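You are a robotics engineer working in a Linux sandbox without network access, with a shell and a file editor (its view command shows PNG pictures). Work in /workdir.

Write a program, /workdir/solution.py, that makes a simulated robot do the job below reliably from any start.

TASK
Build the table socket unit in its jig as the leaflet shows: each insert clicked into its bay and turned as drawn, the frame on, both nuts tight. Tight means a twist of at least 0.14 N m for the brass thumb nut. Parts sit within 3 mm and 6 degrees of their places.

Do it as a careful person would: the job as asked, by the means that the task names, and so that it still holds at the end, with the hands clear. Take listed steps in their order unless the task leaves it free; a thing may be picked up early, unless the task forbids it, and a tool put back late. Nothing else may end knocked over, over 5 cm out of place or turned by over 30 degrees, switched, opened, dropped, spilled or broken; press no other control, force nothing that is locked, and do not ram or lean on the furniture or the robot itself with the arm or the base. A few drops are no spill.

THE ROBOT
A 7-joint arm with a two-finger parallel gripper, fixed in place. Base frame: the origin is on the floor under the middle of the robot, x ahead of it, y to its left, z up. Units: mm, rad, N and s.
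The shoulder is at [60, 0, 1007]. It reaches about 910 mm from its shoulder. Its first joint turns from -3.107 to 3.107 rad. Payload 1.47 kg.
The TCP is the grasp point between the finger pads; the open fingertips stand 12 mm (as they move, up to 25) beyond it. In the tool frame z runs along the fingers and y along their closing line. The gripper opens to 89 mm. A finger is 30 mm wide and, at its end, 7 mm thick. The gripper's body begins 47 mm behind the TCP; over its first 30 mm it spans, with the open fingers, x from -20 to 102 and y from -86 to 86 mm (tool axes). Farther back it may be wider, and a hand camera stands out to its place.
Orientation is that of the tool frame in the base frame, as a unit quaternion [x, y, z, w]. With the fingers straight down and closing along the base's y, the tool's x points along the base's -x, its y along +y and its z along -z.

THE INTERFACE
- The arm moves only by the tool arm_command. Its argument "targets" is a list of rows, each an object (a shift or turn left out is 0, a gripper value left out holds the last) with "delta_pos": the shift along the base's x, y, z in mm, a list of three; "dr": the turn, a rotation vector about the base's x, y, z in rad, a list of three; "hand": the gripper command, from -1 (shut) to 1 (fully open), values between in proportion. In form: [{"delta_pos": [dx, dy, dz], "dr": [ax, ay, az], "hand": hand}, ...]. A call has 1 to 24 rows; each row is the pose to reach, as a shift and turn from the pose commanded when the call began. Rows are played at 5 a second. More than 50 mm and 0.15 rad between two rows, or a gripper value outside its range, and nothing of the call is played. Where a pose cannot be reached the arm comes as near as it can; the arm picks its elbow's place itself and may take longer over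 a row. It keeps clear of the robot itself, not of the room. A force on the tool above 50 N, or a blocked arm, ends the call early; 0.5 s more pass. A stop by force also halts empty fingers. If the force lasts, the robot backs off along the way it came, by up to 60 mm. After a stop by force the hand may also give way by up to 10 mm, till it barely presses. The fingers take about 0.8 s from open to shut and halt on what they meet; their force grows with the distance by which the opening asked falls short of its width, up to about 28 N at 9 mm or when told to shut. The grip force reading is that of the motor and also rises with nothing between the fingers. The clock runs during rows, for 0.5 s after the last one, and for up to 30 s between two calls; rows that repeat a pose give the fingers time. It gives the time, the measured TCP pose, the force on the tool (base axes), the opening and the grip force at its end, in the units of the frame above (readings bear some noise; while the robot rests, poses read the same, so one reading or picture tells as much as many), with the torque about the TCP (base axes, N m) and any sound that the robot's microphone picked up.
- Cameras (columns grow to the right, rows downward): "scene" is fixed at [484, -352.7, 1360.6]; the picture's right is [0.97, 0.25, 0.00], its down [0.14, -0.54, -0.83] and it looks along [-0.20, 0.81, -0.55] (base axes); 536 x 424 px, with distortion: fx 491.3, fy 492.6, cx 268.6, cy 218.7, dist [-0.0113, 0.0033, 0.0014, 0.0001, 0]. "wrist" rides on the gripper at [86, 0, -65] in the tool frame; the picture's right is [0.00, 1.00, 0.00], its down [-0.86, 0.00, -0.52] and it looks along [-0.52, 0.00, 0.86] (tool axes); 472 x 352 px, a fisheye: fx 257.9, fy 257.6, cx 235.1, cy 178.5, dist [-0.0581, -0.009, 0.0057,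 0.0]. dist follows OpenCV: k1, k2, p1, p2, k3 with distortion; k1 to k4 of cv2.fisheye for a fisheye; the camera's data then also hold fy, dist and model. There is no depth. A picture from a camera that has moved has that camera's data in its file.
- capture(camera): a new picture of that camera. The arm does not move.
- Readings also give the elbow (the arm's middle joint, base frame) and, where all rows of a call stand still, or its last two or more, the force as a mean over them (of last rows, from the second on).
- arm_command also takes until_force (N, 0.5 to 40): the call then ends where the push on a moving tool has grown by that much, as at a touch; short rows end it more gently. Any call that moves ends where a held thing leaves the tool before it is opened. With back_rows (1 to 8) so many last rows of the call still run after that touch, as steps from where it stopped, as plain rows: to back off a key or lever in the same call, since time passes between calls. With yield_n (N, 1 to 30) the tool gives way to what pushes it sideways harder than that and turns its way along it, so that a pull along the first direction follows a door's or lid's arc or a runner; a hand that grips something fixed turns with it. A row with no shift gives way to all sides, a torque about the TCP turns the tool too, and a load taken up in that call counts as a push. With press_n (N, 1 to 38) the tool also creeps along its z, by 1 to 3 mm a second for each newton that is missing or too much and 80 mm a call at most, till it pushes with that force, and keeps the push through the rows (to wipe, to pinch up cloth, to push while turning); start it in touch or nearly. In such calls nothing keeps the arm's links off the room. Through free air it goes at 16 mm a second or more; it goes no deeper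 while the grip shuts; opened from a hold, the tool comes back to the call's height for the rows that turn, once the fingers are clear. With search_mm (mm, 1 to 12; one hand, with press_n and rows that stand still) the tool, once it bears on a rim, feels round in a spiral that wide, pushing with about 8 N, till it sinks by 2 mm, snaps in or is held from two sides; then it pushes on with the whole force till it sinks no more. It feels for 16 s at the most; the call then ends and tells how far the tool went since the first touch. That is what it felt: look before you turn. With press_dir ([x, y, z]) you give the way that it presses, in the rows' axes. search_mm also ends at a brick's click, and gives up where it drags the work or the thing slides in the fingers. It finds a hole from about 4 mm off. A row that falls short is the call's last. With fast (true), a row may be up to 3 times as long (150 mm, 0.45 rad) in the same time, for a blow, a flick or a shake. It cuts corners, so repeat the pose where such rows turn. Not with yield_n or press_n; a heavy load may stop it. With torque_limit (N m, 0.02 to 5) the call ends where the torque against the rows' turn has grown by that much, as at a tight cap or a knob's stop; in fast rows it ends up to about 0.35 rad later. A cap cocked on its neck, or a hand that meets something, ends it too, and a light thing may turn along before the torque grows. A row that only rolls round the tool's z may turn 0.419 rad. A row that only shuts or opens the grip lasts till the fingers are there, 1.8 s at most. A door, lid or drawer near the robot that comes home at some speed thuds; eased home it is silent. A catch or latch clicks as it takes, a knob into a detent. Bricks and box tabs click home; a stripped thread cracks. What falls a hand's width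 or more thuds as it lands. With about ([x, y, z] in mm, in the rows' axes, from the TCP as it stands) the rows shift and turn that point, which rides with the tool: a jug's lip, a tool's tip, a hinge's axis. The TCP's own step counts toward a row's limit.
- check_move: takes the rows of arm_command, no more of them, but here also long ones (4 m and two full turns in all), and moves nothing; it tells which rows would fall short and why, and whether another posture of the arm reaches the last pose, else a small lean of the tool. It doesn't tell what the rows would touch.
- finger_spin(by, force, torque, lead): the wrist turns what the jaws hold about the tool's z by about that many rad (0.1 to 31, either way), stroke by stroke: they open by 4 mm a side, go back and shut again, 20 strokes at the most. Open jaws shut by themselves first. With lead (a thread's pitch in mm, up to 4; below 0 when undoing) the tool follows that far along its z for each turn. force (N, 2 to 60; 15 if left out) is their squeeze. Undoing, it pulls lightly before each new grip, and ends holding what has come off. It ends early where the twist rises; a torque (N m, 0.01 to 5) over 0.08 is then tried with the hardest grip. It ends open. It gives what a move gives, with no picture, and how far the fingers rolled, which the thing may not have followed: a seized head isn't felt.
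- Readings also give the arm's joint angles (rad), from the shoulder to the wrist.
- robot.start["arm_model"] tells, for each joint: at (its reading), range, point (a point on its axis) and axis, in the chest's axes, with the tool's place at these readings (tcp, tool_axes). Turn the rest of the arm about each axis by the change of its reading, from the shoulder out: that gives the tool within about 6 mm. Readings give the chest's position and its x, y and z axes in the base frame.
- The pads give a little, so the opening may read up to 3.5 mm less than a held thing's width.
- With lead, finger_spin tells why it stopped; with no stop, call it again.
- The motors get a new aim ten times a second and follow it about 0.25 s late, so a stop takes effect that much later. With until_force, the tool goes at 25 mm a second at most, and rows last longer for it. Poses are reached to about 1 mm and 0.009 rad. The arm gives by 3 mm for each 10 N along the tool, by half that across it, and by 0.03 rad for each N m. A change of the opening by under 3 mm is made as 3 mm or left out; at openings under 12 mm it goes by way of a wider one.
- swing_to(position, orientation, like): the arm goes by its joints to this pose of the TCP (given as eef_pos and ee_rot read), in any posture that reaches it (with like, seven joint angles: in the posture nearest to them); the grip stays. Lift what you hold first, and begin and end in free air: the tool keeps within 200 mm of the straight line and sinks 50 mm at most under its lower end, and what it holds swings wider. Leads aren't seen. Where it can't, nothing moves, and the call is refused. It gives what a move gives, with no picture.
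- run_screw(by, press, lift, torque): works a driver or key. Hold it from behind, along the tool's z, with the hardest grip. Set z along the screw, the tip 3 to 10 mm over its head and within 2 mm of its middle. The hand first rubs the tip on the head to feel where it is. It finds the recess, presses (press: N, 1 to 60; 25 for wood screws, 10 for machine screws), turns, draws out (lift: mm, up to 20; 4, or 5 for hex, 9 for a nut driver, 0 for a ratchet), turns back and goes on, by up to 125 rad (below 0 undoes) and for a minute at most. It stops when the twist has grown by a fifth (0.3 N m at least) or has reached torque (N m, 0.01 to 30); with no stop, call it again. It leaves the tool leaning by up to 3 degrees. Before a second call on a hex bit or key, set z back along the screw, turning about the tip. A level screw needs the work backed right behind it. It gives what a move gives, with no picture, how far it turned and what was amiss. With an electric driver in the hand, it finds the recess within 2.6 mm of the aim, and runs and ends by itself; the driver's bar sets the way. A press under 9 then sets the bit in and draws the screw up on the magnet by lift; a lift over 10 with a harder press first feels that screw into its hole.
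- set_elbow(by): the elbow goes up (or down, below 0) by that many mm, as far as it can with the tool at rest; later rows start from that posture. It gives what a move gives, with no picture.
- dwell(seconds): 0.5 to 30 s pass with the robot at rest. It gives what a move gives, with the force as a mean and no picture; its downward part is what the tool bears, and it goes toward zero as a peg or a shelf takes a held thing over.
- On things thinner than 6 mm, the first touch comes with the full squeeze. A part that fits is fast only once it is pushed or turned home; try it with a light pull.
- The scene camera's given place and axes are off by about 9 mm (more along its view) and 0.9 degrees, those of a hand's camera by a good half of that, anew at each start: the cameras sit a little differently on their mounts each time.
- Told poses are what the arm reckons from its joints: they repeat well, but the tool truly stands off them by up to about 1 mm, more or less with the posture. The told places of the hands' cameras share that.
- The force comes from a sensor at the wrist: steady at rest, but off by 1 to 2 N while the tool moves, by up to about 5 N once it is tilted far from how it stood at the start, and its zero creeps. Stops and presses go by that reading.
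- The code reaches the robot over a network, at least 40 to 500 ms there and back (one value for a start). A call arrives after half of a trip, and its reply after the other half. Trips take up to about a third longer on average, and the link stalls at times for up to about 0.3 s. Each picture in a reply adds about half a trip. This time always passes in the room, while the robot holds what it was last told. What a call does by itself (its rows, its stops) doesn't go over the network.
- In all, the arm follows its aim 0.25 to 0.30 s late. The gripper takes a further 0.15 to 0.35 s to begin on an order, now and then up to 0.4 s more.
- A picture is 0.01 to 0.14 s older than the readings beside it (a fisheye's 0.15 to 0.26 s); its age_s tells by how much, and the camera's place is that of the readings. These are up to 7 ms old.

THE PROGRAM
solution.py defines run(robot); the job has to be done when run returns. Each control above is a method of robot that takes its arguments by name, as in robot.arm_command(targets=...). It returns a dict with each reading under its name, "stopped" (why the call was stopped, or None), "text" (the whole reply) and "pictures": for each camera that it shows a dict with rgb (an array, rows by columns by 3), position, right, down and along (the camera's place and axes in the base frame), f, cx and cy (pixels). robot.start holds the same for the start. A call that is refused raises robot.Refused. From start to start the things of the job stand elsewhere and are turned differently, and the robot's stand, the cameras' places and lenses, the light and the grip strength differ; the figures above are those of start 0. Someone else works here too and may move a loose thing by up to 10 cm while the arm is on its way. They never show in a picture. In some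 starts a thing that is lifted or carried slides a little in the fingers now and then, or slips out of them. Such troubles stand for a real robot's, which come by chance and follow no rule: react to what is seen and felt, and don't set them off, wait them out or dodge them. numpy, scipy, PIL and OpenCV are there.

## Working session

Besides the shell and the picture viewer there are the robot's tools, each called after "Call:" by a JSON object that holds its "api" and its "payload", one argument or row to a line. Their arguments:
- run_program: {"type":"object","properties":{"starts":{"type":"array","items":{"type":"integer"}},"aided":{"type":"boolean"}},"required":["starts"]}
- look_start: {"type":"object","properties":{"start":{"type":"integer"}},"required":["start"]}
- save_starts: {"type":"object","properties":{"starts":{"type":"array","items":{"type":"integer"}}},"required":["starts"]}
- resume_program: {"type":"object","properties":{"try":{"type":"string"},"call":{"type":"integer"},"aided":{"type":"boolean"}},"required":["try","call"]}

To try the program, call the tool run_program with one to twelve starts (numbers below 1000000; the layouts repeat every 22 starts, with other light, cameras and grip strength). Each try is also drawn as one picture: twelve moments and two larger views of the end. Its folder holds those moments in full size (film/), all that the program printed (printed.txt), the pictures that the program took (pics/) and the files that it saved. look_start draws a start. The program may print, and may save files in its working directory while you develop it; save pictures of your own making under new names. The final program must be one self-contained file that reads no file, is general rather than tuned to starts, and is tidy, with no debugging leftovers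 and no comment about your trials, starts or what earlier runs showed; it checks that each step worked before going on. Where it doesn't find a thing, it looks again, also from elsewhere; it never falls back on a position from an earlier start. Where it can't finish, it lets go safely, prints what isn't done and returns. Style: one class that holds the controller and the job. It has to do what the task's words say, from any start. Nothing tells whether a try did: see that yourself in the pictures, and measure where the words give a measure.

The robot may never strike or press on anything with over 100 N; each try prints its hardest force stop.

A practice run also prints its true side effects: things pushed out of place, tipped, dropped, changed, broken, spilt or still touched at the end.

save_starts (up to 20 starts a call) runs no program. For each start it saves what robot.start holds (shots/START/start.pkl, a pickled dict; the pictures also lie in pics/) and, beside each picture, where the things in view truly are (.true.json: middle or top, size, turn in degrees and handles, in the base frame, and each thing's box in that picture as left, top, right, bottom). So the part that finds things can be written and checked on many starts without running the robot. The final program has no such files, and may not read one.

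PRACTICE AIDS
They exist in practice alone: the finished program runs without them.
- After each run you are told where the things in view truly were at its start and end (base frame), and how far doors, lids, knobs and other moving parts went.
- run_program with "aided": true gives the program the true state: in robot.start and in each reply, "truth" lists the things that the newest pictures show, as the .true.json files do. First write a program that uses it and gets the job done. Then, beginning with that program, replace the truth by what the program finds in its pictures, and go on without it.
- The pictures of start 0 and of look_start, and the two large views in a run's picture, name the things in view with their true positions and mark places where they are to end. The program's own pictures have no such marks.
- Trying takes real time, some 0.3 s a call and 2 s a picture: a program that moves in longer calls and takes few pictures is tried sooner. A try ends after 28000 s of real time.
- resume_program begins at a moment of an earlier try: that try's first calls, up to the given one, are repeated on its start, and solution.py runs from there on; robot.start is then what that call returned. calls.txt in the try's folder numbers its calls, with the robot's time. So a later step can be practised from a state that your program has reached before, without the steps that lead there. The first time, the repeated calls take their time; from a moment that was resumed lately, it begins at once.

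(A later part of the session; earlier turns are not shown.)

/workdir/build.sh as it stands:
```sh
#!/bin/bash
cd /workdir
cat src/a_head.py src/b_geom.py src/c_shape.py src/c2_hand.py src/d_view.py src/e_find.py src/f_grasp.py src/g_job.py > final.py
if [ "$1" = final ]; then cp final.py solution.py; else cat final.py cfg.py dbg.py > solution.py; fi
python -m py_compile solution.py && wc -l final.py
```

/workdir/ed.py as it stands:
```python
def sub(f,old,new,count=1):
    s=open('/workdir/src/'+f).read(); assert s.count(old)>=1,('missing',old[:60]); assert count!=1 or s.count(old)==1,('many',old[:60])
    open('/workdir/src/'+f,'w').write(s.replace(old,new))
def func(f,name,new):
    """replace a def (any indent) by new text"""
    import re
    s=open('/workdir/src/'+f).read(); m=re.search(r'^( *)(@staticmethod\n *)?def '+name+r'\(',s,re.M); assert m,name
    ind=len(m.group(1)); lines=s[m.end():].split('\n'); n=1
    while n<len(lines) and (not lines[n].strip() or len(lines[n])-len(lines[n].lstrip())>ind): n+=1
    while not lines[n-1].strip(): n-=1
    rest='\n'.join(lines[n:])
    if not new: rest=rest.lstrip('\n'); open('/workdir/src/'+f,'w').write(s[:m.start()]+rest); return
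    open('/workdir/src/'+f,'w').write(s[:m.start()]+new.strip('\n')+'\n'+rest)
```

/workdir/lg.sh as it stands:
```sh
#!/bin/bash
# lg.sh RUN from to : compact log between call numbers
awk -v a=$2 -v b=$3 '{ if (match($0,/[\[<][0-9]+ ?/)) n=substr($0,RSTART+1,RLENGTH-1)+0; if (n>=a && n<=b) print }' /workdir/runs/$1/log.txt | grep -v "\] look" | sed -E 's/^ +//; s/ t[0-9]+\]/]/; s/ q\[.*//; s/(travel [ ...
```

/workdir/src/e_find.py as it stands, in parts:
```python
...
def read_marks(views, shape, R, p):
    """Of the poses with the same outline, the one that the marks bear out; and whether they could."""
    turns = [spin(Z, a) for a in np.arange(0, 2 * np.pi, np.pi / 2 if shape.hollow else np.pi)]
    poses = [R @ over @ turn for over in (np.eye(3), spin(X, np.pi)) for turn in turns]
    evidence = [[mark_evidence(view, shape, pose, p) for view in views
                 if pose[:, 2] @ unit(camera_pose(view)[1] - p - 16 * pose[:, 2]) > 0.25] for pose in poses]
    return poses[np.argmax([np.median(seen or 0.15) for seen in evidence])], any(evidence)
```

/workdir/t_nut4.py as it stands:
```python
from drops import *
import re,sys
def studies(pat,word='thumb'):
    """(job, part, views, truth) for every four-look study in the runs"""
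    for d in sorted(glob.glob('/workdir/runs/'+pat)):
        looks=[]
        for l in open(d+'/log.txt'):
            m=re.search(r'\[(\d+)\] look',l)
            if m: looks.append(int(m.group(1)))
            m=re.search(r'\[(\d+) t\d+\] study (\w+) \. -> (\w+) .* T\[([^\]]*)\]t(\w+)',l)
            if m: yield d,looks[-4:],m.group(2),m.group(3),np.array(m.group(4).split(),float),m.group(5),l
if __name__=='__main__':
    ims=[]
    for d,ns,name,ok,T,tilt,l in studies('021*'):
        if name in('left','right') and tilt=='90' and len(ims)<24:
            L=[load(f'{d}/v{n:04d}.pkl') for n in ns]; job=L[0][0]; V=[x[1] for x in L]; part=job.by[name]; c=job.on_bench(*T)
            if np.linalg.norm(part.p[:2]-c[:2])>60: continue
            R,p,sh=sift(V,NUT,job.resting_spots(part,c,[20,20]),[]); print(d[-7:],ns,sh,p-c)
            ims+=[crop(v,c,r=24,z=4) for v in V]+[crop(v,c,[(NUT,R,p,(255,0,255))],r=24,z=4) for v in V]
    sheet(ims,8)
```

View /workdir/tmp/v.png

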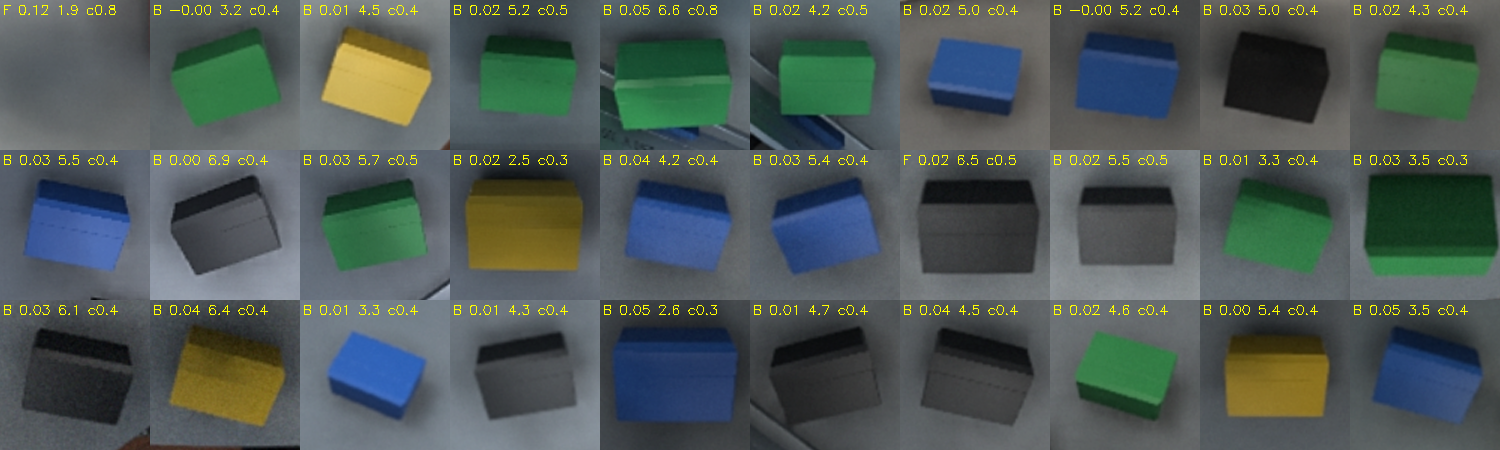

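```bash
cd /workdir; cat >> t_mark2.py <<'E'
for name in SH: print(name,sorted((round(float(x[3]),2),round(float(x[2]),1)) for x in rows if x[0]==name and x[1]==0)[:9])
E
python t_mark2.py | tail -6; python - <<'E'
from ed import *
sub('e_find.py','np.median(seen or 0.15)','np.median(seen or 0.35)')
E
./build.sh;  for s in 40 41 42 43; do W=150 ./lg.sh 022_start$s 100 1200 | grep -E "locate|pick|TEST|make_room" | cut -c1-130 | sed 's/at(.*//; s/-> None//; s/ y\[[^]]*\]//' | grep -E "False|left|right|unread" | awk '{$1=$1};1' | sed -E 's/locate \w+ //; s/\([^|]*\|/(/' ; done | cut -c1-100
```

```text
red [(0.12, 0.8), (0.12, 0.8), (0.2, 0.8), (0.81, 0.8), (1.08, 0.8), (1.19, 1.0), (1.21, 0.8), (1.22, 0.8), (1.23, 0.8)]
white [(0.09, 0.9), (0.22, 0.8), (0.28, 0.8), (0.28, 0.9), (0.4, 0.5), (0.42, 0.5), (0.97, 0.5), (1.02, 0.3), (1.28, 0.8)]
blue [(0.63, 0.8), (0.72, 0.8), (0.77, 0.8), (0.8, 0.3), (0.83, 0.8), (0.86, 0.3), (0.88, 0.8), (0.89, 0.8), (0.89, 0.8)]
black [(0.02, 0.5), (0.66, 0.8), (0.66, 0.8), (0.77, 0.8), (0.78, 0.8), (0.82, 0.8), (0.83, 0.4), (0.83, 0.8), (0.86, 0.8)]
green [(0.44, 0.8), (0.55, 0.8), (0.58, 0.8), (0.59, 1.0), (0.7, 0.8), (0.7, 0.9), (0.74, 0.8), (0.75, 0.3), (0.75, 0.8)]
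yellow [(0.73, 0.8), (0.74, 0.8), (0.74, 0.8), (0.77, 0.8), (0.79, 0.8), (0.79, 0.8), (0.81, 0.8), (0.82, 0.8), (0.82, 0.8)]
1637 final.py
[567] left [257.9 -72.8 7. ] z[-0. 0. 1.] s0.91 T[257.2 -73.8 6.4]t0
[574] pick left fit(120.0 0.0)o38 -> True
<576 TESTDROP> left thumb nut [162. -76. 87.] 0.0
[594] left [213.4 -75. 7. ] z[0. 0. 1.] s0.93 T[213.4 -75.1 6.4]t0
[601] pick left fit(45.0 0.0)o38 -> True
[626] right [224.3 144.4 7. ] z[-0. 0. 1.] s0.88 T[223.4 144.1 6.4]t0
[634] pick right shift(103.4 12.0)o38 -> True
<636 TESTDROP> right thumb nut [221. 116. 84.] 0.0
[652] right [178.1 140.3 7. ] z[-0. 0. -1.] s0.88 T[177.4 140.5 6.4]t180
[660] pick right tip(150.0 55.0)o38 -> True
<662 TESTDROP> right thumb nut [171. 127. 81.] 0.0
[678] right [171.2 132.7 7. ] z[ 0. 0. -1.] s0.86 T[170.4 132.1 6.4]t180
[685] pick right tip(150.0 55.0)o38 -> True
[710] right [137.8 102.8 12.4] z[ 0.51 -0.5 -0.7 ] s0.50 T[137.1 101.7 10.4]t90
[719] pick right shift(-44.6 0.0)o38 -> True
[743] right [136.9 92.8 7. ] z[-0. 0. 1.] s0.92 T[136.4 92.5 6.4]t0
[751] pick right fit(45.0 0.0)o38 -> True
[213] pick white tip(-151.7 -35.0)o61 -> False
[291] pick white fit(88.9 0.0)o61 -> False
[939] left [244.2 -46.3 7. ] z[-0. 0. 1.] s0.96 T[243.6 -46.3 7.4]t0
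[946] pick left fit(120.1 0.0)o38 -> True
<949 TESTDROP> left thumb nut [-113. -1. 106.] 0.0
[966] left [-112.9 -21.3 57.5] z[-0. -0. 1.] s0.90 T[-113.4 -20.6 58.4]t0
[973] pick left fit(120.1 0.0)o38 -> True
<975 TESTDROP> left thumb nut [-114. -8. 127.] 0.0
[991] left [-112.8 -17.9 57.7] z[-0. -0. 1.] s0.86 T[-113.4 -17.6 58.4]t0
[998] pick left fit(120.1 0.0)o38 -> True
[1024] right [ 300.5 -154.5 7. ] z[-0. 0. 1.] s0.94 T[ 299.7 -154.2 7.4]t0
[1031] pick right fit(150.1 0.0)o38 -> True
<1033 TESTDROP> right thumb nut [113. 0. 107.] 0.0
[1050] right [112.2 0.7 62.5] z[-0. -0. 1.] s0.89 T[111.6 0.6 63.4]t0
[1057] pick right fit(90.1 0.0)o38 -> True
[793] left [ 191.3 -165.5 7. ] z[-0. 0. 1.] s0.91 T[ 190.9 -165.2 6.8]t0
[800] pick left fit(165.1 0.0)o38 -> True
[824] right [ 60.9 -71.2 7. ] z[-0. -0. 1.] s0.94 T[ 59.9 -71.4 6.8]t0
[831] pick right fit(90.1 0.0)o38 -> True
[550] left [395.4 -59.6 7. ] z[-0. -0. 1.] s0.92 T[394.8 -59.8 6.6]t0
[557] pick left fit(30.1 0.0)o38 -> True
<559 TESTDROP> left thumb nut [299. -64. 85.] 0.0
[577] left [354.4 -62.6 7. ] z[ 0. -0. 1.] s0.94 T[353.8 -62.7 6.6]t0
[584] pick left fit(105.1 0.0)o38 -> True
<587 TESTDROP> left thumb nut [-113. -0. 106.] 0.0
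[605] left [-110.6 -17. 57.9] z[ 0. -0. 1.] s0.85 T[-110.9 -17.6 57.6]t0
[613] pick left fit(75.1 0.0)o38 -> True
[639] right [-37. 141. 7.] z[0. 0. 1.] s0.84 T[-36.9 140.2 6.6]t0
[647] pick right shift(-114.9 -12.0)o38 -> True
<649 TESTDROP> right thumb nut [-38. 136. 81.] 0.0
[666] right [-37.2 140.3 7. ] z[0. 0. 1.] s0.88 T[-36.9 140.2 6.6]t0
[673] pick right shift(-116.7 -12.0)o38 -> True
[684] right [-39.6 99.9 7.1] z[-0. 0. 1.] s0.87 T[-39.7 100.6 6.6]t0
[692] pick right fit(135.1 0.0)o38 -> True
```

```bash
cd /workdir && cat build.sh cfg.py && wc -l src/* final.py dbg.py && ls
```

```text
#!/bin/bash
cd /workdir
cat src/a_head.py src/b_geom.py src/c_shape.py src/c2_hand.py src/d_view.py src/e_find.py src/f_grasp.py src/g_job.py > final.py
if [ "$1" = final ]; then cp final.py solution.py; else cat final.py cfg.py dbg.py > solution.py; fi
python -m py_compile solution.py && wc -l final.py
DROP, DROP_MAX, SKIP, SEED = dict(nut=0.6, frame=0.5, insert=0.25), 2, 0, 2
    14 src/a_head.py
    68 src/b_geom.py
   101 src/c2_hand.py
   100 src/c_shape.py
   164 src/d_view.py
   218 src/e_find.py
   101 src/f_grasp.py
   871 src/g_job.py
  1637 final.py
   112 dbg.py
  3386 total
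__pycache__
build.sh
cfg.py
coarse.py
data.py
dbg.py
drops.py
ed.py
final.py
ik.py
inhand.py
kin.py
lg.sh
lib.py
mkdrop.py
mkresume.py
mont.py
pics
runs
rv.py
shots
solution.py
src
st.sh
start0
t_abs.py
t_cal.py
t_cal2.py
t_cal3.py
t_cal4.py
t_close.py
t_col.py
t_edge.py
t_face.py
t_find.py
t_hold.py
t_mark.py
t_mark2.py
t_mask.py
t_mc.py
t_nut.py
t_nut2.py
t_nut3.py
t_nut4.py
t_nut5.py
t_nut6.py
t_pre.py
t_sift.py
t_tint.py
tab.py
tmp
und.py
```

```bash
cd /workdir && cat src/g_job.py
```

```text
# ------------------------------------------------------------------ the job

BENCH_GUESS = 740.0
CRUISE = 128.0                  # height of the TCP above the bench while it travels
CARRY = 50.0                    # height of a carried part's underside: above anything that lies about
SLIDE = 10.0                    # how far a part may have slid down in the fingers
LOOKOUTS = [[(-220, -130), (40, -130), (300, -130)], [(-120, -200), (170, -200)],
            [(-280, -50), (-60, -40), (160, -40), (340, -50)]]


class SocketUnitJob:
    """The arm's controller and the job.  The bench's axes: x along the housing, y away from the robot."""

    def __init__(self, robot):
        self.robot, self.reading = robot, robot.start
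        self.arm = make_arm(robot.start)
        self.mount = np.zeros(6)
        camera = make_view(robot.start['pictures']['wrist'])
        self.seat = (camera.place - self.tool()[1]) @ camera.axes
        self.bench = (np.eye(3), BENCH_GUESS * Z)
        self.sense = 1
        self.fixtures, self.ground = [], rectangle(314, 74).tolist()
        self.inserts = [self.new_part(name, shape, bay) for name, shape, bay in INSERTS]
        self.frame = self.new_part('face frame', FRAME)
        self.nuts = [self.new_part(f'{side} thumb nut', NUT, x) for side, x in (('left', -STUD_X), ('right', STUD_X))]
        self.board = self.new_part('nut board', BOARD)
        self.parts = self.inserts + [self.frame] + self.nuts
        self.held = None

    @staticmethod
    def new_part(name, shape, x=0.0):
        return Record(name=name, shape=shape, x=x, R=None, p=None, share=0.0, read=False,
                      doubtful=False, absent=[], missed=[], placed=False, done=False)

    def run(self):
        try:
            self.find_jig()
            views = self.look_around(LOOKOUTS[0])
            self.fit_housing(views, 10)
            self.map_fixtures(views)
            self.measure_housing(views)
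            self.map_fixtures(views)
            self.identify(views, self.parts + [self.board])
            for part in self.parts:
                if part.p is None:
                    self.locate(part)
            for part in self.inserts:
                self.install(part, self.seat_insert)
            self.install(self.frame, self.seat_frame)
            for nut in self.nuts:
                self.install(nut, self.screw_nut)
        except (RuntimeError, self.robot.Refused) as trouble:
            print('Stopping:', trouble)
        self.stand_clear()
        missing = [part.name for part in self.parts if not part.done]
        print('Not done: ' + ', '.join(missing) if missing else 'The socket unit is built.')

    # -------------------------------------------------------------- places

    def on_bench(self, x, y, z=0.0):
        return self.bench[1] + self.bench[0] @ np.array([x, y, z], float)

    def in_bench(self, p):
        return (p - self.bench[1]) @ self.bench[0]

    def stance_at(self, x, y, z, yaw=90.0, tilt=0.0):
        return np.array([*self.on_bench(x, y, z), bearing(self.bench[0][:, 0]) + np.radians(yaw), np.radians(tilt)])

    def loose(self):
        return [part for part in self.parts + [self.board] if part.p is not None and not part.placed]

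    @staticmethod
    def box_of(part):
        return part.R, part.p, part.shape.size / 2

    def boxes_of(self, part):
        """Closer than one box: the frame without its window, the board with its pegs."""
        if part is self.frame:
            return [block(np.multiply(low, [side, side, 1]), (126 * side, 29 * side, 6), part.R, part.p)
                    for side in (1, -1) for low in ((-126, 23, -6), (96, -29, -6))]
        pegs = [block((-28, -4, 0), (28, 4, 11), part.R, part.p)] if part is self.board else []
        return [self.box_of(part)] + pegs

    def things(self, but=None):
        return self.fixtures + [box for part in self.parts + [self.board]
                                if part.p is not None and part is not but for box in self.boxes_of(part)]

    def obstacles(self, but=None):
        """The fixtures, the parts, and fences beyond the stretch of bench on which things were seen."""
        boxes = self.things(but)
        for side in (1, -1):
            end = max([300.0] + [side * x for x, _ in self.ground])
            boxes += [block((side * (end + 65), -400, 0), (side * 2000, 600, 45), *self.bench),
                      block((side * (end + 140), -100, 0), (side * 2000, 600, 265), *self.bench)]
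        return boxes

    def gap_round(self, shape, R, p, boxes):
        return clearance(R[None], p[None], [block(-shape.size / 2, shape.size / 2)], boxes)[0]

    def room(self, stances, opening, but=None, load=None):
        """For many stances: the gap to the nearest obstacle, below 0 where the hand meets the bench."""
        R, p = pose_of(stances)
        boxes = hand_boxes(opening)
        top = block((-2000, -2000, -100), (2000, 2000, 0), *self.bench)
        gap = clearance(R, p, boxes + ([load] if load else []), self.obstacles(but))
        return np.where(clearance(R, p, boxes, [top]) > 1.5, gap, np.minimum(gap, -6.0))

    # -------------------------------------------------------------- moving

    def tool(self):
        return Rotation.from_quat(self.reading['ee_rot']).as_matrix(), np.array(self.reading['eef_pos'], float)

    def stance(self):
        return stance_of(*self.tool())

    def play(self, stances, **options):
        """Runs the tool through the stances; False if something stopped it."""
        R0, p0 = self.tool()
        for first in range(0, len(stances), 22):
            R, p = pose_of(stances[first:first + 22])
            rows = [dict(delta_pos=shift.tolist(), dr=turn.tolist()) for shift, turn in zip(p - p0, turn_of(R @ R0.T))]
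            self.reading = self.robot.arm_command(targets=rows, **options)
            if self.reading['stopped']:
                if "robot's body" in self.reading['stopped']:
                    self.reading = self.robot.set_elbow(by=30)
                return False
            R0, p0 = R[-1], p[-1]
        return True

    def glide(self, goal, step=20.0, **options):
        """A short straight move."""
        now = self.stance()
        goal = np.array([*goal[:3], now[3] + wrap(goal[3] - now[3]), goal[4]])
        return self.play(between([now, goal, goal], step), **options)

    def miss(self, goal):
        (R, p), (Rg, pg) = self.tool(), pose_of(goal)
        return np.linalg.norm(p - pg) + 130 * np.linalg.norm(turn_of(R @ Rg.T))

    def settle(self, goal, within=0.6):
        for _ in range(3):
            if self.miss(goal) > within:
                self.glide(goal)

    def feel_down(self, goal, force=5.0, step=4.0):
        """Lowers the tool to the goal; False if it touched something on the way."""
        return self.glide(goal, step, until_force=force)

    def sink(self, goal, force):
        """Lowers the tool, giving way sideways, till it bears on something with about this force.

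        Gives how far above the goal it ends.
        """
        free, borne = np.array(self.reading['force']), 0
        self.feel_down(goal, force, 1.5)
        for _ in range(14):
            push, now = self.reading['force'] - free, self.stance()
            borne += push[2] > 0.6 * force
            if now[2] < goal[2] + 1.2 or borne == 2 or self.has_slipped():
                break
            down = min(0.3 * (force - push[2]), now[2] - goal[2])
            self.glide(np.array([*(now[:3] + [*(0.2 * push[:2]), -down]), *goal[3:]]))
        return self.stance()[2] - goal[2]

    def rise(self, by):
        goal = raised(self.stance(), by)
        for _ in range(3):
            if self.stance()[2] < goal[2] - 2:
                self.glide(goal, 12.0)

    def grip(self, opening):
        hand = float(np.clip((opening - 44.8) / 44, -1, 1))
        self.reading = self.robot.arm_command(targets=[dict(hand=hand)])

    def length_of(self, keys):
        """A way's length; with a part in the fingers, what lies over the unit counts fourfold."""
        x, y, _ = self.in_bench(between(keys, 5.0, np.inf)[:, :3]).T
        return len(x) + 3 * bool(self.held) * np.sum((np.abs(x) < 150) & (np.abs(y) < 60))

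    def route(self, goal):
        """Key stances from here to the goal: up, across (round the unit or leaflet if need be) and down."""
        ends = [self.stance(), goal.copy()]
        for end in ends:
            outward = bearing(end[:3] - self.arm.points[0])
            end[3] = outward + wrap(end[3] - outward)
        load, heights = None, [CRUISE, CRUISE + 60]
        if self.held:
            R, middle, half = self.box_of(self.held.load)
            load = R, middle + SLIDE / 2 * Z, half + SLIDE / 2 * np.abs(R[2])
            heights.insert(0, CARRY + max(np.abs(up @ R) @ half - up @ middle for up in pose_of(np.array(ends))[0][:, 2]))
        best = (-np.inf, None)
        for height, slant in product(heights, (1, 0)):
            ways = []
            for end in ends:
                top = raised(end, max(self.bench[1][2] + height - end[2], 0))
                x, y, z = self.in_bench(top[:3])
                ways.append([[top, np.array([*self.on_bench(*by, z), end[3], slant * end[4]])]
                             for by in ((x, y), (x, -80), (x, 75), (np.clip(x, -100, 150), -80))])
            routes = [np.array([ends[0], *out, *back[::-1], ends[1]]) for out, back in product(*ways)]
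            for keys in sorted(routes, key=self.length_of):
                path = between(keys[1:-1], 25.0)
                joints, ease = postures(self.arm, path)
                smooth = len(path) < 2 or np.abs(np.diff(joints, axis=0)).max() < 0.6
                gap = self.room(path, self.reading['grip_width'], load=load).min()
                merit = min(gap, 100 * ease.min()) if smooth else -50.0
                if merit > 3:
                    return keys
                best = max(best, (merit, keys), key=lambda way: way[0])
        if best[0] < -8:
            raise RuntimeError('there is no clear way for the hand')
        return best[1]

    def go_along(self, keys):
        step = 25.0 if self.held else 40.0
        return self.play(np.concatenate([between(keys[:2], 15.0), between(keys[1:-1], step),
                                         between([*keys[-2:], keys[-1]], 15.0)]))

    def travel(self, goal):
        """Goes to a stance in free air; False if the held part was lost on the way."""
        twisted = abs(self.reading['joint angles'][2]) > 1.8 and not self.held
        for attempt in range(4):
            if twisted and not attempt or attempt == 2:
                self.straighten_arm()
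            if self.go_along(self.route(goal)):
                self.lift_elbow(goal)
                self.settle(goal, 2.0)
            if self.held and not self.still_holding():
                return False
            if self.miss(goal) < 5:
                return True
            self.rise(25)
        raise RuntimeError('the hand does not get where it should')

    def lift_elbow(self, stance):
        """Keeps the elbow from drifting out to the side."""
        joints = np.array([postures(self.arm, stance[None])[0][0], self.reading['joint angles']])
        best, now = forward(self.arm, joints)[2][:, 3, 2]
        if best - now > 25:
            self.reading = self.robot.set_elbow(by=float(best - now))

    def straighten_arm(self):
        """Brings the arm back to its usual posture, high up between the robot and the jig."""
        outward = bearing(self.bench[1] - self.arm.points[0])
        x, y, _ = self.arm.points[0] + 380 * spin(Z, outward)[:, 0]
        goal = np.array([x, y, self.bench[1][2] + 300, outward, 0])
        if any(self.go_along(self.route(goal)) for _ in range(3)):
            R, p = pose_of(goal)
            self.reading = self.robot.swing_to(position=p.tolist(), orientation=Rotation.from_matrix(R).as_quat().tolist(),
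                                               like=postures(self.arm, goal[None])[0][0].tolist())

    # -------------------------------------------------------------- seeing

    def look(self):
        self.reading = self.robot.dwell(seconds=0.5)
        view = make_view(self.robot.capture(camera='wrist')['pictures']['wrist'])
        view.place, view.mount = self.tool()[1] + view.axes @ self.seat, self.mount
        hide_fingers(view, *self.tool(), self.reading['grip_width'])
        view.bare = bare_bench(view)
        view.plain = np.median(view.tone[view.bare], 0)
        return view

    def look_around(self, lookouts):
        """Pictures straight down from high above the bench."""
        views = []
        for x, y in lookouts:
            stance = self.stance_at(x, y, 280, tilt=31)
            if postures(self.arm, stance[None])[1][0] > 0.05:
                self.travel(stance)
                views.append(self.look())
        return views

    def set_bench(self, yaw, p):
        away = spin(Z, yaw)[:, 1] @ (p - self.arm.points[0]) > 0
        self.bench = (spin(Z, yaw if away else yaw + np.pi), p)

    def find_jig(self):
        shoulder = self.arm.points[0] * [1, 1, 0] + BENCH_GUESS * Z
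        scene = make_view(self.robot.start['pictures']['scene'])
        guesses = [spot_jig(scene, shoulder + 250 * X, 800)[1:]]
        guesses += [(a - np.pi / 2, shoulder + 520 * spin(Z, a)[:, 0]) for a in np.radians([45, 10, 80, -25])]
        self.grip(OPEN)
        for yaw, p in guesses:
            self.set_bench(yaw, p)
            for view in self.look_around([(0, -130)]):
                self.set_bench(*spot_jig(view, p, 420)[1:])
                R, p, share = fit([view], BAYS, *self.bench, (10, 10, 10, 0.002, 0.002, 0.05), reaches=(8, 6, 4, 3, 2))
                if share > 0.6:
                    self.set_bench(bearing(R[:, 0]), p)
                    return
        raise RuntimeError('the housing is not to be seen')

    def fit_housing(self, views, height_known):
        R, p, share = calibrate(views, *self.bench, height_known, self.mount)
        if share < 0.6:
            raise RuntimeError('the housing does not look as it should')
        self.set_bench(bearing(R[:, 0]), p)

    def map_fixtures(self, views):
        """The jig with the housing, and the one tall thing near it: the leaning leaflet and its prop."""
        self.fixtures = [block(low, high, *self.bench) for low, high in JIG]
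        grid = np.array(list(product(range(-280, 281, 14), range(50, 240, 8), np.radians(range(-15, 16, 3)))))
        R, p = self.bench[0] @ spin(Z, grid[:, 2]), self.bench[1] + grid[:, :2] @ self.bench[0].T[:2]
        thin = Record(outline=LEAFLET.outline[::2], hue=LEAFLET.hue)
        k = sum(agreement(view, thin, R, p, 7.0) for view in views).argmax()
        R, p, share = fit(views, LEAFLET, R[k], p[k], (10, 10, 1, 0.01, 0.01, 0.05), reaches=(8, 5, 3, 2))
        if share > 0.3:
            self.fixtures += [block((-216, -3, -4), (216, 60, 305), R @ spin(X, -np.arcsin(LEAN[1])), p),
                              block((-216, 55, 0), (216, 200, 90), R, p), block((-216, 100, 0), (216, 190, 180), R, p)]
< truncated lines 311-576 >
...sp.purpose == 'fit' and part.shape.marked and not borne_out:
            _, same_way, same_face = np.diag(read_marks([view], part.shape, part.R, part.p)[0].T @ part.R)
            if min(same_face, abs(same_way) if part.shape.hollow else same_way) < 0.9:
                return False
        self.grip(grasp.opening)
        if self.feel_down(raised(stance, 6.0)) and self.feel_down(stance):
            self.grip(0)
            width, (R, p) = self.reading['grip_width'], self.tool()
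            if (part.shape.size.min() - 2 if grasp.purpose == 'shift' else grasp.width - 4.5) < width < grasp.width + 3:
                load = Record(shape=part.shape, R=aligned(pose_of(stance)[0].T @ part.R, Y), p=(part.p - p) @ R * [1, 0, 1])
                self.held = Record(part=part, load=load, width=width)
                part.p, part.doubtful, part.missed = None, False, []
                return True
            self.grip(grasp.opening)
        self.rise(45)
        self.grip(OPEN)
        return False

    def carrying(self, R, p):
        """The stance that brings the held part to the pose (R, p)."""
        stance = stance_of(R @ self.held.load.R.T, p)
        stance[:3] -= pose_of(stance)[0] @ self.held.load.p
        return stance

    def free_stance(self, tilt, avoid):
        """Where to set the held part down with this tilt: on free bench, ready for its next grasp."""
        part, load, (_, _, level) = self.held.part, self.held.load, self.bench[1]
        hull = cv2.convexHull(np.array(self.ground, np.float32))
        spots = np.array([self.on_bench(x, y) for x, y in product(range(-400, 401, 20), range(-220, 201, 20))
                          if cv2.pointPolygonTest(hull, (x, y), True) > -10])
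        now, half = self.stance(), part.shape.size / 2
        yaws = now[3] + wrap(ALL_ROUND)
        spot, yaw = np.repeat(spots, len(yaws), 0), np.tile(yaws, len(spots))
        R = tool_axes(yaw, tilt)
        lying = R @ load.R
        middle = spot + height_of(part.shape, lying)[:, None] / 2 * Z
        gap = clearance(lying, middle, [block(-half, half)], self.obstacles(), 45.0)
        stances = np.column_stack([middle - R @ load.p, yaw, np.full(len(yaw), tilt)])
        stances[:, 2] = np.maximum(stances[:, 2], level + lowest_tip(tilt) + finger_reach(self.held.width) * np.cos(tilt))
        cost = (np.linalg.norm(stances[:, :2] - now[:2], axis=1) / 150 + 0.3 * np.abs(yaw - now[3]) - gap / 15
                + np.abs(np.linalg.norm((spot - self.arm.points[0])[:, :2], axis=1) - 500) / 200)
        for at in avoid:
            cost += 5 * (np.linalg.norm(stances[:, :2] - at[:2], axis=1) < 60)
        order = np.array([k for k in np.argsort(cost) if gap[k] > 10], int)
        fallback = None
        for batch in np.array_split(order, len(order) // 150 + 1):
            if not len(batch):
                break
            low = stances[batch]
            top = raised(low, level + CRUISE - low[:, 2])
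            ease = postures(self.arm, np.concatenate([low, top]))[1].reshape(2, -1).min(0)
            room = np.min([self.room(low, self.held.width + 16), self.room(top, OPEN),
                           self.room(raised(low, self.waiting_height(low)), OPEN)], 0)
            for k in batch[(ease > 0.25) & (room > 7)][:30]:
                turns = [np.eye(3)] if part.shape is NUT else [np.eye(3), spin(Z, np.pi)]
                fallback = stances[k] if fallback is None else fallback
                if all(self.best_grasp(part, working_grasps(part.shape, lying[k] @ turn, middle[k])) for turn in turns):
                    return stances[k]
        if fallback is None:
            raise RuntimeError(f'there is no room to set the {part.name} down')
        return fallback

    def set_down(self, tilt=None):
        """Lays the held part on free bench: with this tilt of the tool, or else one that levels it."""
        part, tried = self.held.part, []
        if tilt is None:
            tilts = np.linspace(*TIP_TILTS, 181)
            tilt = tilts[np.abs((tool_axes(0.0, tilts) @ self.held.load.R)[:, 2]).max(1).argmax()]
        for _ in range(4):
            stance = self.free_stance(tilt, tried)
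            tried.append(stance)
            if not self.travel(raised(stance, self.waiting_height(stance) + 12)):
                return
            self.follow_others(self.look(), None)
            if self.room(stance[None], self.held.width + 16, load=self.box_of(self.held.load))[0] > 2:
                if self.feel_down(raised(stance, 5.0), 3.0):
                    self.feel_down(raised(stance, -2.5), 2.5, 1.5)
                if not self.still_holding():
                    return
                if self.stance()[2] < stance[2] + 15:
                    part.doubtful = part.shape is NUT and abs(tilt) > 0.25
                    self.let_go(self.held.width + 16)
                    self.rise(self.waiting_height(stance))
                    self.grip(OPEN)
                    return
        raise RuntimeError(f'the {part.name} cannot be set down')

    def fetch(self, part):
        """Ends with the part in the fingers as it is to be fitted; on the way it is moved or stood up."""
        for _ in range(20):
            self.locate(part)
            if self.fell_home(part):
                return
            ready = part.read and is_level(part.R) and len(part.missed) % 4 < 3
            grasp = ready and self.best_grasp(part, working_grasps(part.shape, part.R, part.p))
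            grasp = grasp or self.best_grasp(part, shifting_grasps(part.shape, part.R, part.p))
            if not grasp and self.make_room(part):
                continue
            grasp = grasp or self.best_grasp(part, shifting_grasps(part.shape, part.R, part.p, SKEWS), -3.0)
            if not grasp:
                raise RuntimeError(f'there is no room to take hold of the {part.name}')
            if self.pick(part, grasp):
                if grasp.purpose == 'fit':
                    return
                self.set_down(grasp.later_tilt)
        raise RuntimeError(f'the {part.name} cannot be picked up')

    def make_room(self, part):
        """Moves the nearest part that can be moved out of the fingers' way; False if there is none."""
        box = self.box_of(part)
        others = [(gap_between(*box, *self.box_of(other)), k, other) for k, other in enumerate(self.loose())
                  if other is not part and other is not self.board]
        for gap, _, other in sorted(others):
            if gap < 60:
                self.locate(other)
                grasp = self.best_grasp(other, shifting_grasps(other.shape, other.R, other.p))
                if grasp:
                    if self.pick(other, grasp):
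                        self.set_down(grasp.later_tilt)
                    return True
        return False

    # -------------------------------------------------------------- building

    def install(self, part, fasten):
        for _ in range(10):
            self.fetch(part)
            if fasten(part):
                part.done = True
                print(f'{part.name}: fitted')
                return
            if self.held:
                self.set_down()
        raise RuntimeError(f'the {part.name} does not go in')

    def home_of(self, part, bottom):
        """The part's pose in the unit, its underside at this height, turned as suits the hand."""
        p = self.on_bench(self.sense * part.x, 0, bottom + part.shape.size[2] / 2)
        if part.shape.marked and not part.shape.hollow:
            return self.bench[0] @ spin(Z, np.pi * (self.sense < 0)), p
        poses = self.bench[0] @ spin(Z, np.radians(np.arange(0, 360, 90 if part.shape is NUT else 180)))
        joints = postures(self.arm, np.array([self.carrying(R, p) for R in poses]))[0]
        return poses[np.abs(joints[:, 6]).argmin()], p

    def fell_home(self, part):
        """Whether an insert or the frame that slipped has dropped into its place, turned as drawn."""
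        (x, y, z), (way, _, face) = self.in_bench(part.p), np.diag(self.bench[0].T @ part.R)
        way = self.sense * way if part.shape.marked and not part.shape.hollow else abs(way)
        proud = z + part.shape.size[2] / 2 - SEATED_TOP
        return (part.shape is not NUT and part.read and min(way, face) > 0.99
                and np.hypot(x - self.sense * part.x, y) < 3 and abs(proud) < (12 if part.shape.marked else 2.5))

    def check_hold(self):
        """Looks whether the frame or nut still sits in the fingers as it was taken."""
        view, load, (R, p) = self.look(), self.held.load, self.tool()
        slides = np.arange(-4, 11)[:, None] * R[:, 2]
        k = agreement(view, load.shape, R @ load.R, p + R @ load.p + slides, 1.0).argmax()
        spread = (3, 0.5, 3, 0.005, 0.03, 0.005) if load.shape is FRAME else (0.2, 0.7, 2, 0.005, 0.005, 0.005)
        Rn, pn, share = fit([view], load.shape, R @ load.R, p + R @ load.p + slides[k], spread, R, (5, 3, 2, 2))
        pitch, slide = turn_of(R.T @ Rn @ load.R.T)[1], ((pn - p) @ R - load.p) * [1, 0, 1]
        self.last_hold = (share, pitch, slide)
        if np.linalg.norm(slide) < 2.5 and abs(pitch) < 0.02:
            return share > 0.3
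        if share > 0.45:
            load.R, load.p = spin(Y, pitch) @ load.R, load.p + slide
        return False

    def lower_into(self, stance, depth, force):
        """Lowers the part from just above the stance to `depth` under it; gives how far under it got."""
        if self.feel_down(raised(stance, 11.0)) and self.feel_down(raised(stance, 4.0)):
            self.settle(raised(stance, 3.0), 0.45)
        if not self.has_slipped():
            self.sink(raised(stance, -depth), force)
        return stance[2] - self.stance()[2]

    def feel_in(self, part, bottom, depth, enough, force):
        """Carries the part to its place and lowers it from where its underside is at `bottom`.

        Where it bears on a rim before it is `enough` down, it is tried again round about.
        """
        stance = self.carrying(*self.home_of(part, bottom))
        if not self.travel(raised(stance, max(SEATED_TOP - bottom, 0) + SLIDE + 5)):
            return False
        for x, y in ((0, 0), (0, 0), (1.3, 0), (-1.3, 0), (0, 1.3), (0, -1.3), (1.5, 1.5), (-1.5, -1.5)):
            if not part.shape.marked and not self.check_hold():
                break
            reached = self.lower_into(stance + [*(self.bench[0] @ [x, y, 0]), 0, 0], depth, force)
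            if not self.still_holding():
                return False
            if reached > enough:
                return True
            self.rise(max(reached, 0) + 12)
        return False

    def mark_placed(self, part, bottom):
        part.R, part.p = self.bench[0], self.on_bench(self.sense * part.x, 0, bottom + part.shape.size[2] / 2)
        part.placed = True

    def over_unit(self, x, z, yaw):
        """The stance that has the fingertips, as they stand, at this place along the unit."""
        return np.array([*self.on_bench(x, 0, z + finger_reach(self.reading['grip_width'])), yaw, 0])

    def touch(self, x, z, yaw, force, depth=4.0):
        """Feels for a top that should be at height z; gives how far it stands proud."""
        level = self.over_unit(x, z, yaw)
        self.feel_down(raised(level, depth + 1), force)
        return self.sink(raised(level, -depth), force) - depth

    def seat_insert(self, part):
        if self.held:
            lowest = (RIM if part.shape.hollow else SEATED_TOP) + 1.5
            fingertips = RIM + 16 - (finger_reach(self.held.width) - self.held.load.p[2])
            if not self.feel_in(part, RIM, min(fingertips - lowest, 15.0), 6.3, 7.0):
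                return False
            self.let_go(self.held.width + 8)
            self.rise(20)
        self.mark_placed(part, SEATED_TOP - 32)
        self.click_home(part)
        self.rise(30)
        self.grip(OPEN)
        return True

    def click_home(self, part):
        """Pushes on the insert's face with the fingertips till it clicks."""
        self.grip(31 if part.shape.hollow else 0)
        now = self.stance()
        turn = wrap(2 * (self.stance_at(0, 0, 0, 0 if part.shape.hollow else 90)[3] - now[3])) / 2
        seated, clicked = self.over_unit(self.sense * part.x, SEATED_TOP, now[3] + turn), False
        if self.miss(seated) > 40:
            self.travel(raised(seated, 25.0))
        for force in (30, 36, 38):
            self.settle(raised(seated, 14.0), 1.0)
            self.feel_down(seated, 5.0, 2.0)
            self.reading = self.robot.arm_command(targets=[dict(delta_pos=[0, 0, 0])] * 12, press_n=force, yield_n=3)
            clicked, proud = clicked or 'snap' in self.reading['text'], self.stance()[2] - seated[2]
            self.rise(10)
            if clicked and proud < 2 or force == 38 and proud < 0.5:
                return
        raise RuntimeError(f'the {part.name} does not click home')

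    def seat_frame(self, part):
        if self.held:
            depth = STUD_TOP - RIM + 1
            if not self.feel_in(part, STUD_TOP, depth, depth - 8, 5.0):
                return False
            self.let_go(self.held.width + 12)
            self.rise(45)
        self.mark_placed(part, RIM)
        self.grip(0)
        yaw = self.stance_at(0, 0, 0)[3]
        for x in (-97, 97):
            self.travel(self.over_unit(x, SEATED_TOP + 30, yaw))
            if self.touch(x, SEATED_TOP, yaw, 10.0) > 2.0:
                part.placed, part.doubtful = False, True
            self.rise(30)
        self.grip(OPEN)
        return part.placed

    def screw_nut(self, nut):
        depth = STUD_TOP - NUT_START + 0.7
        if not self.feel_in(nut, STUD_TOP, depth, 5.0, 6.0):
            return False
        self.held = None
        self.mark_placed(nut, SEATED_TOP)
        for _ in range(6):
            self.reading = self.robot.finger_spin(by=25, force=15, torque=0.2, lead=0.8)
            if 'rose to the torque' in self.reading['text']:
                break
            if 'nothing' in self.reading['text']:
                nut.placed, nut.doubtful = False, True
                self.rise(40)
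                self.grip(OPEN)
                return False
        else:
            raise RuntimeError(f'the {nut.name} does not get tight')
        self.rise(25)
        self.grip(0)
        yaw = self.stance()[3]
        if self.touch(self.sense * nut.x, SEATED_TOP + 14, yaw, 4.0) > 2.0:
            raise RuntimeError(f'the {nut.name} is not down on the frame')
        self.rise(30)
        self.grip(OPEN)
        return True

    def stand_clear(self):
        try:
            if self.held:
                self.set_down()
        except (RuntimeError, self.robot.Refused):
            self.feel_down(raised(self.stance(), -CRUISE), 3.0)
            self.grip(self.reading['grip_width'] + 14)
        self.rise(max(self.bench[1][2] + 170 - self.stance()[2], 0))


def run(robot):
    SocketUnitJob(robot).run()
```

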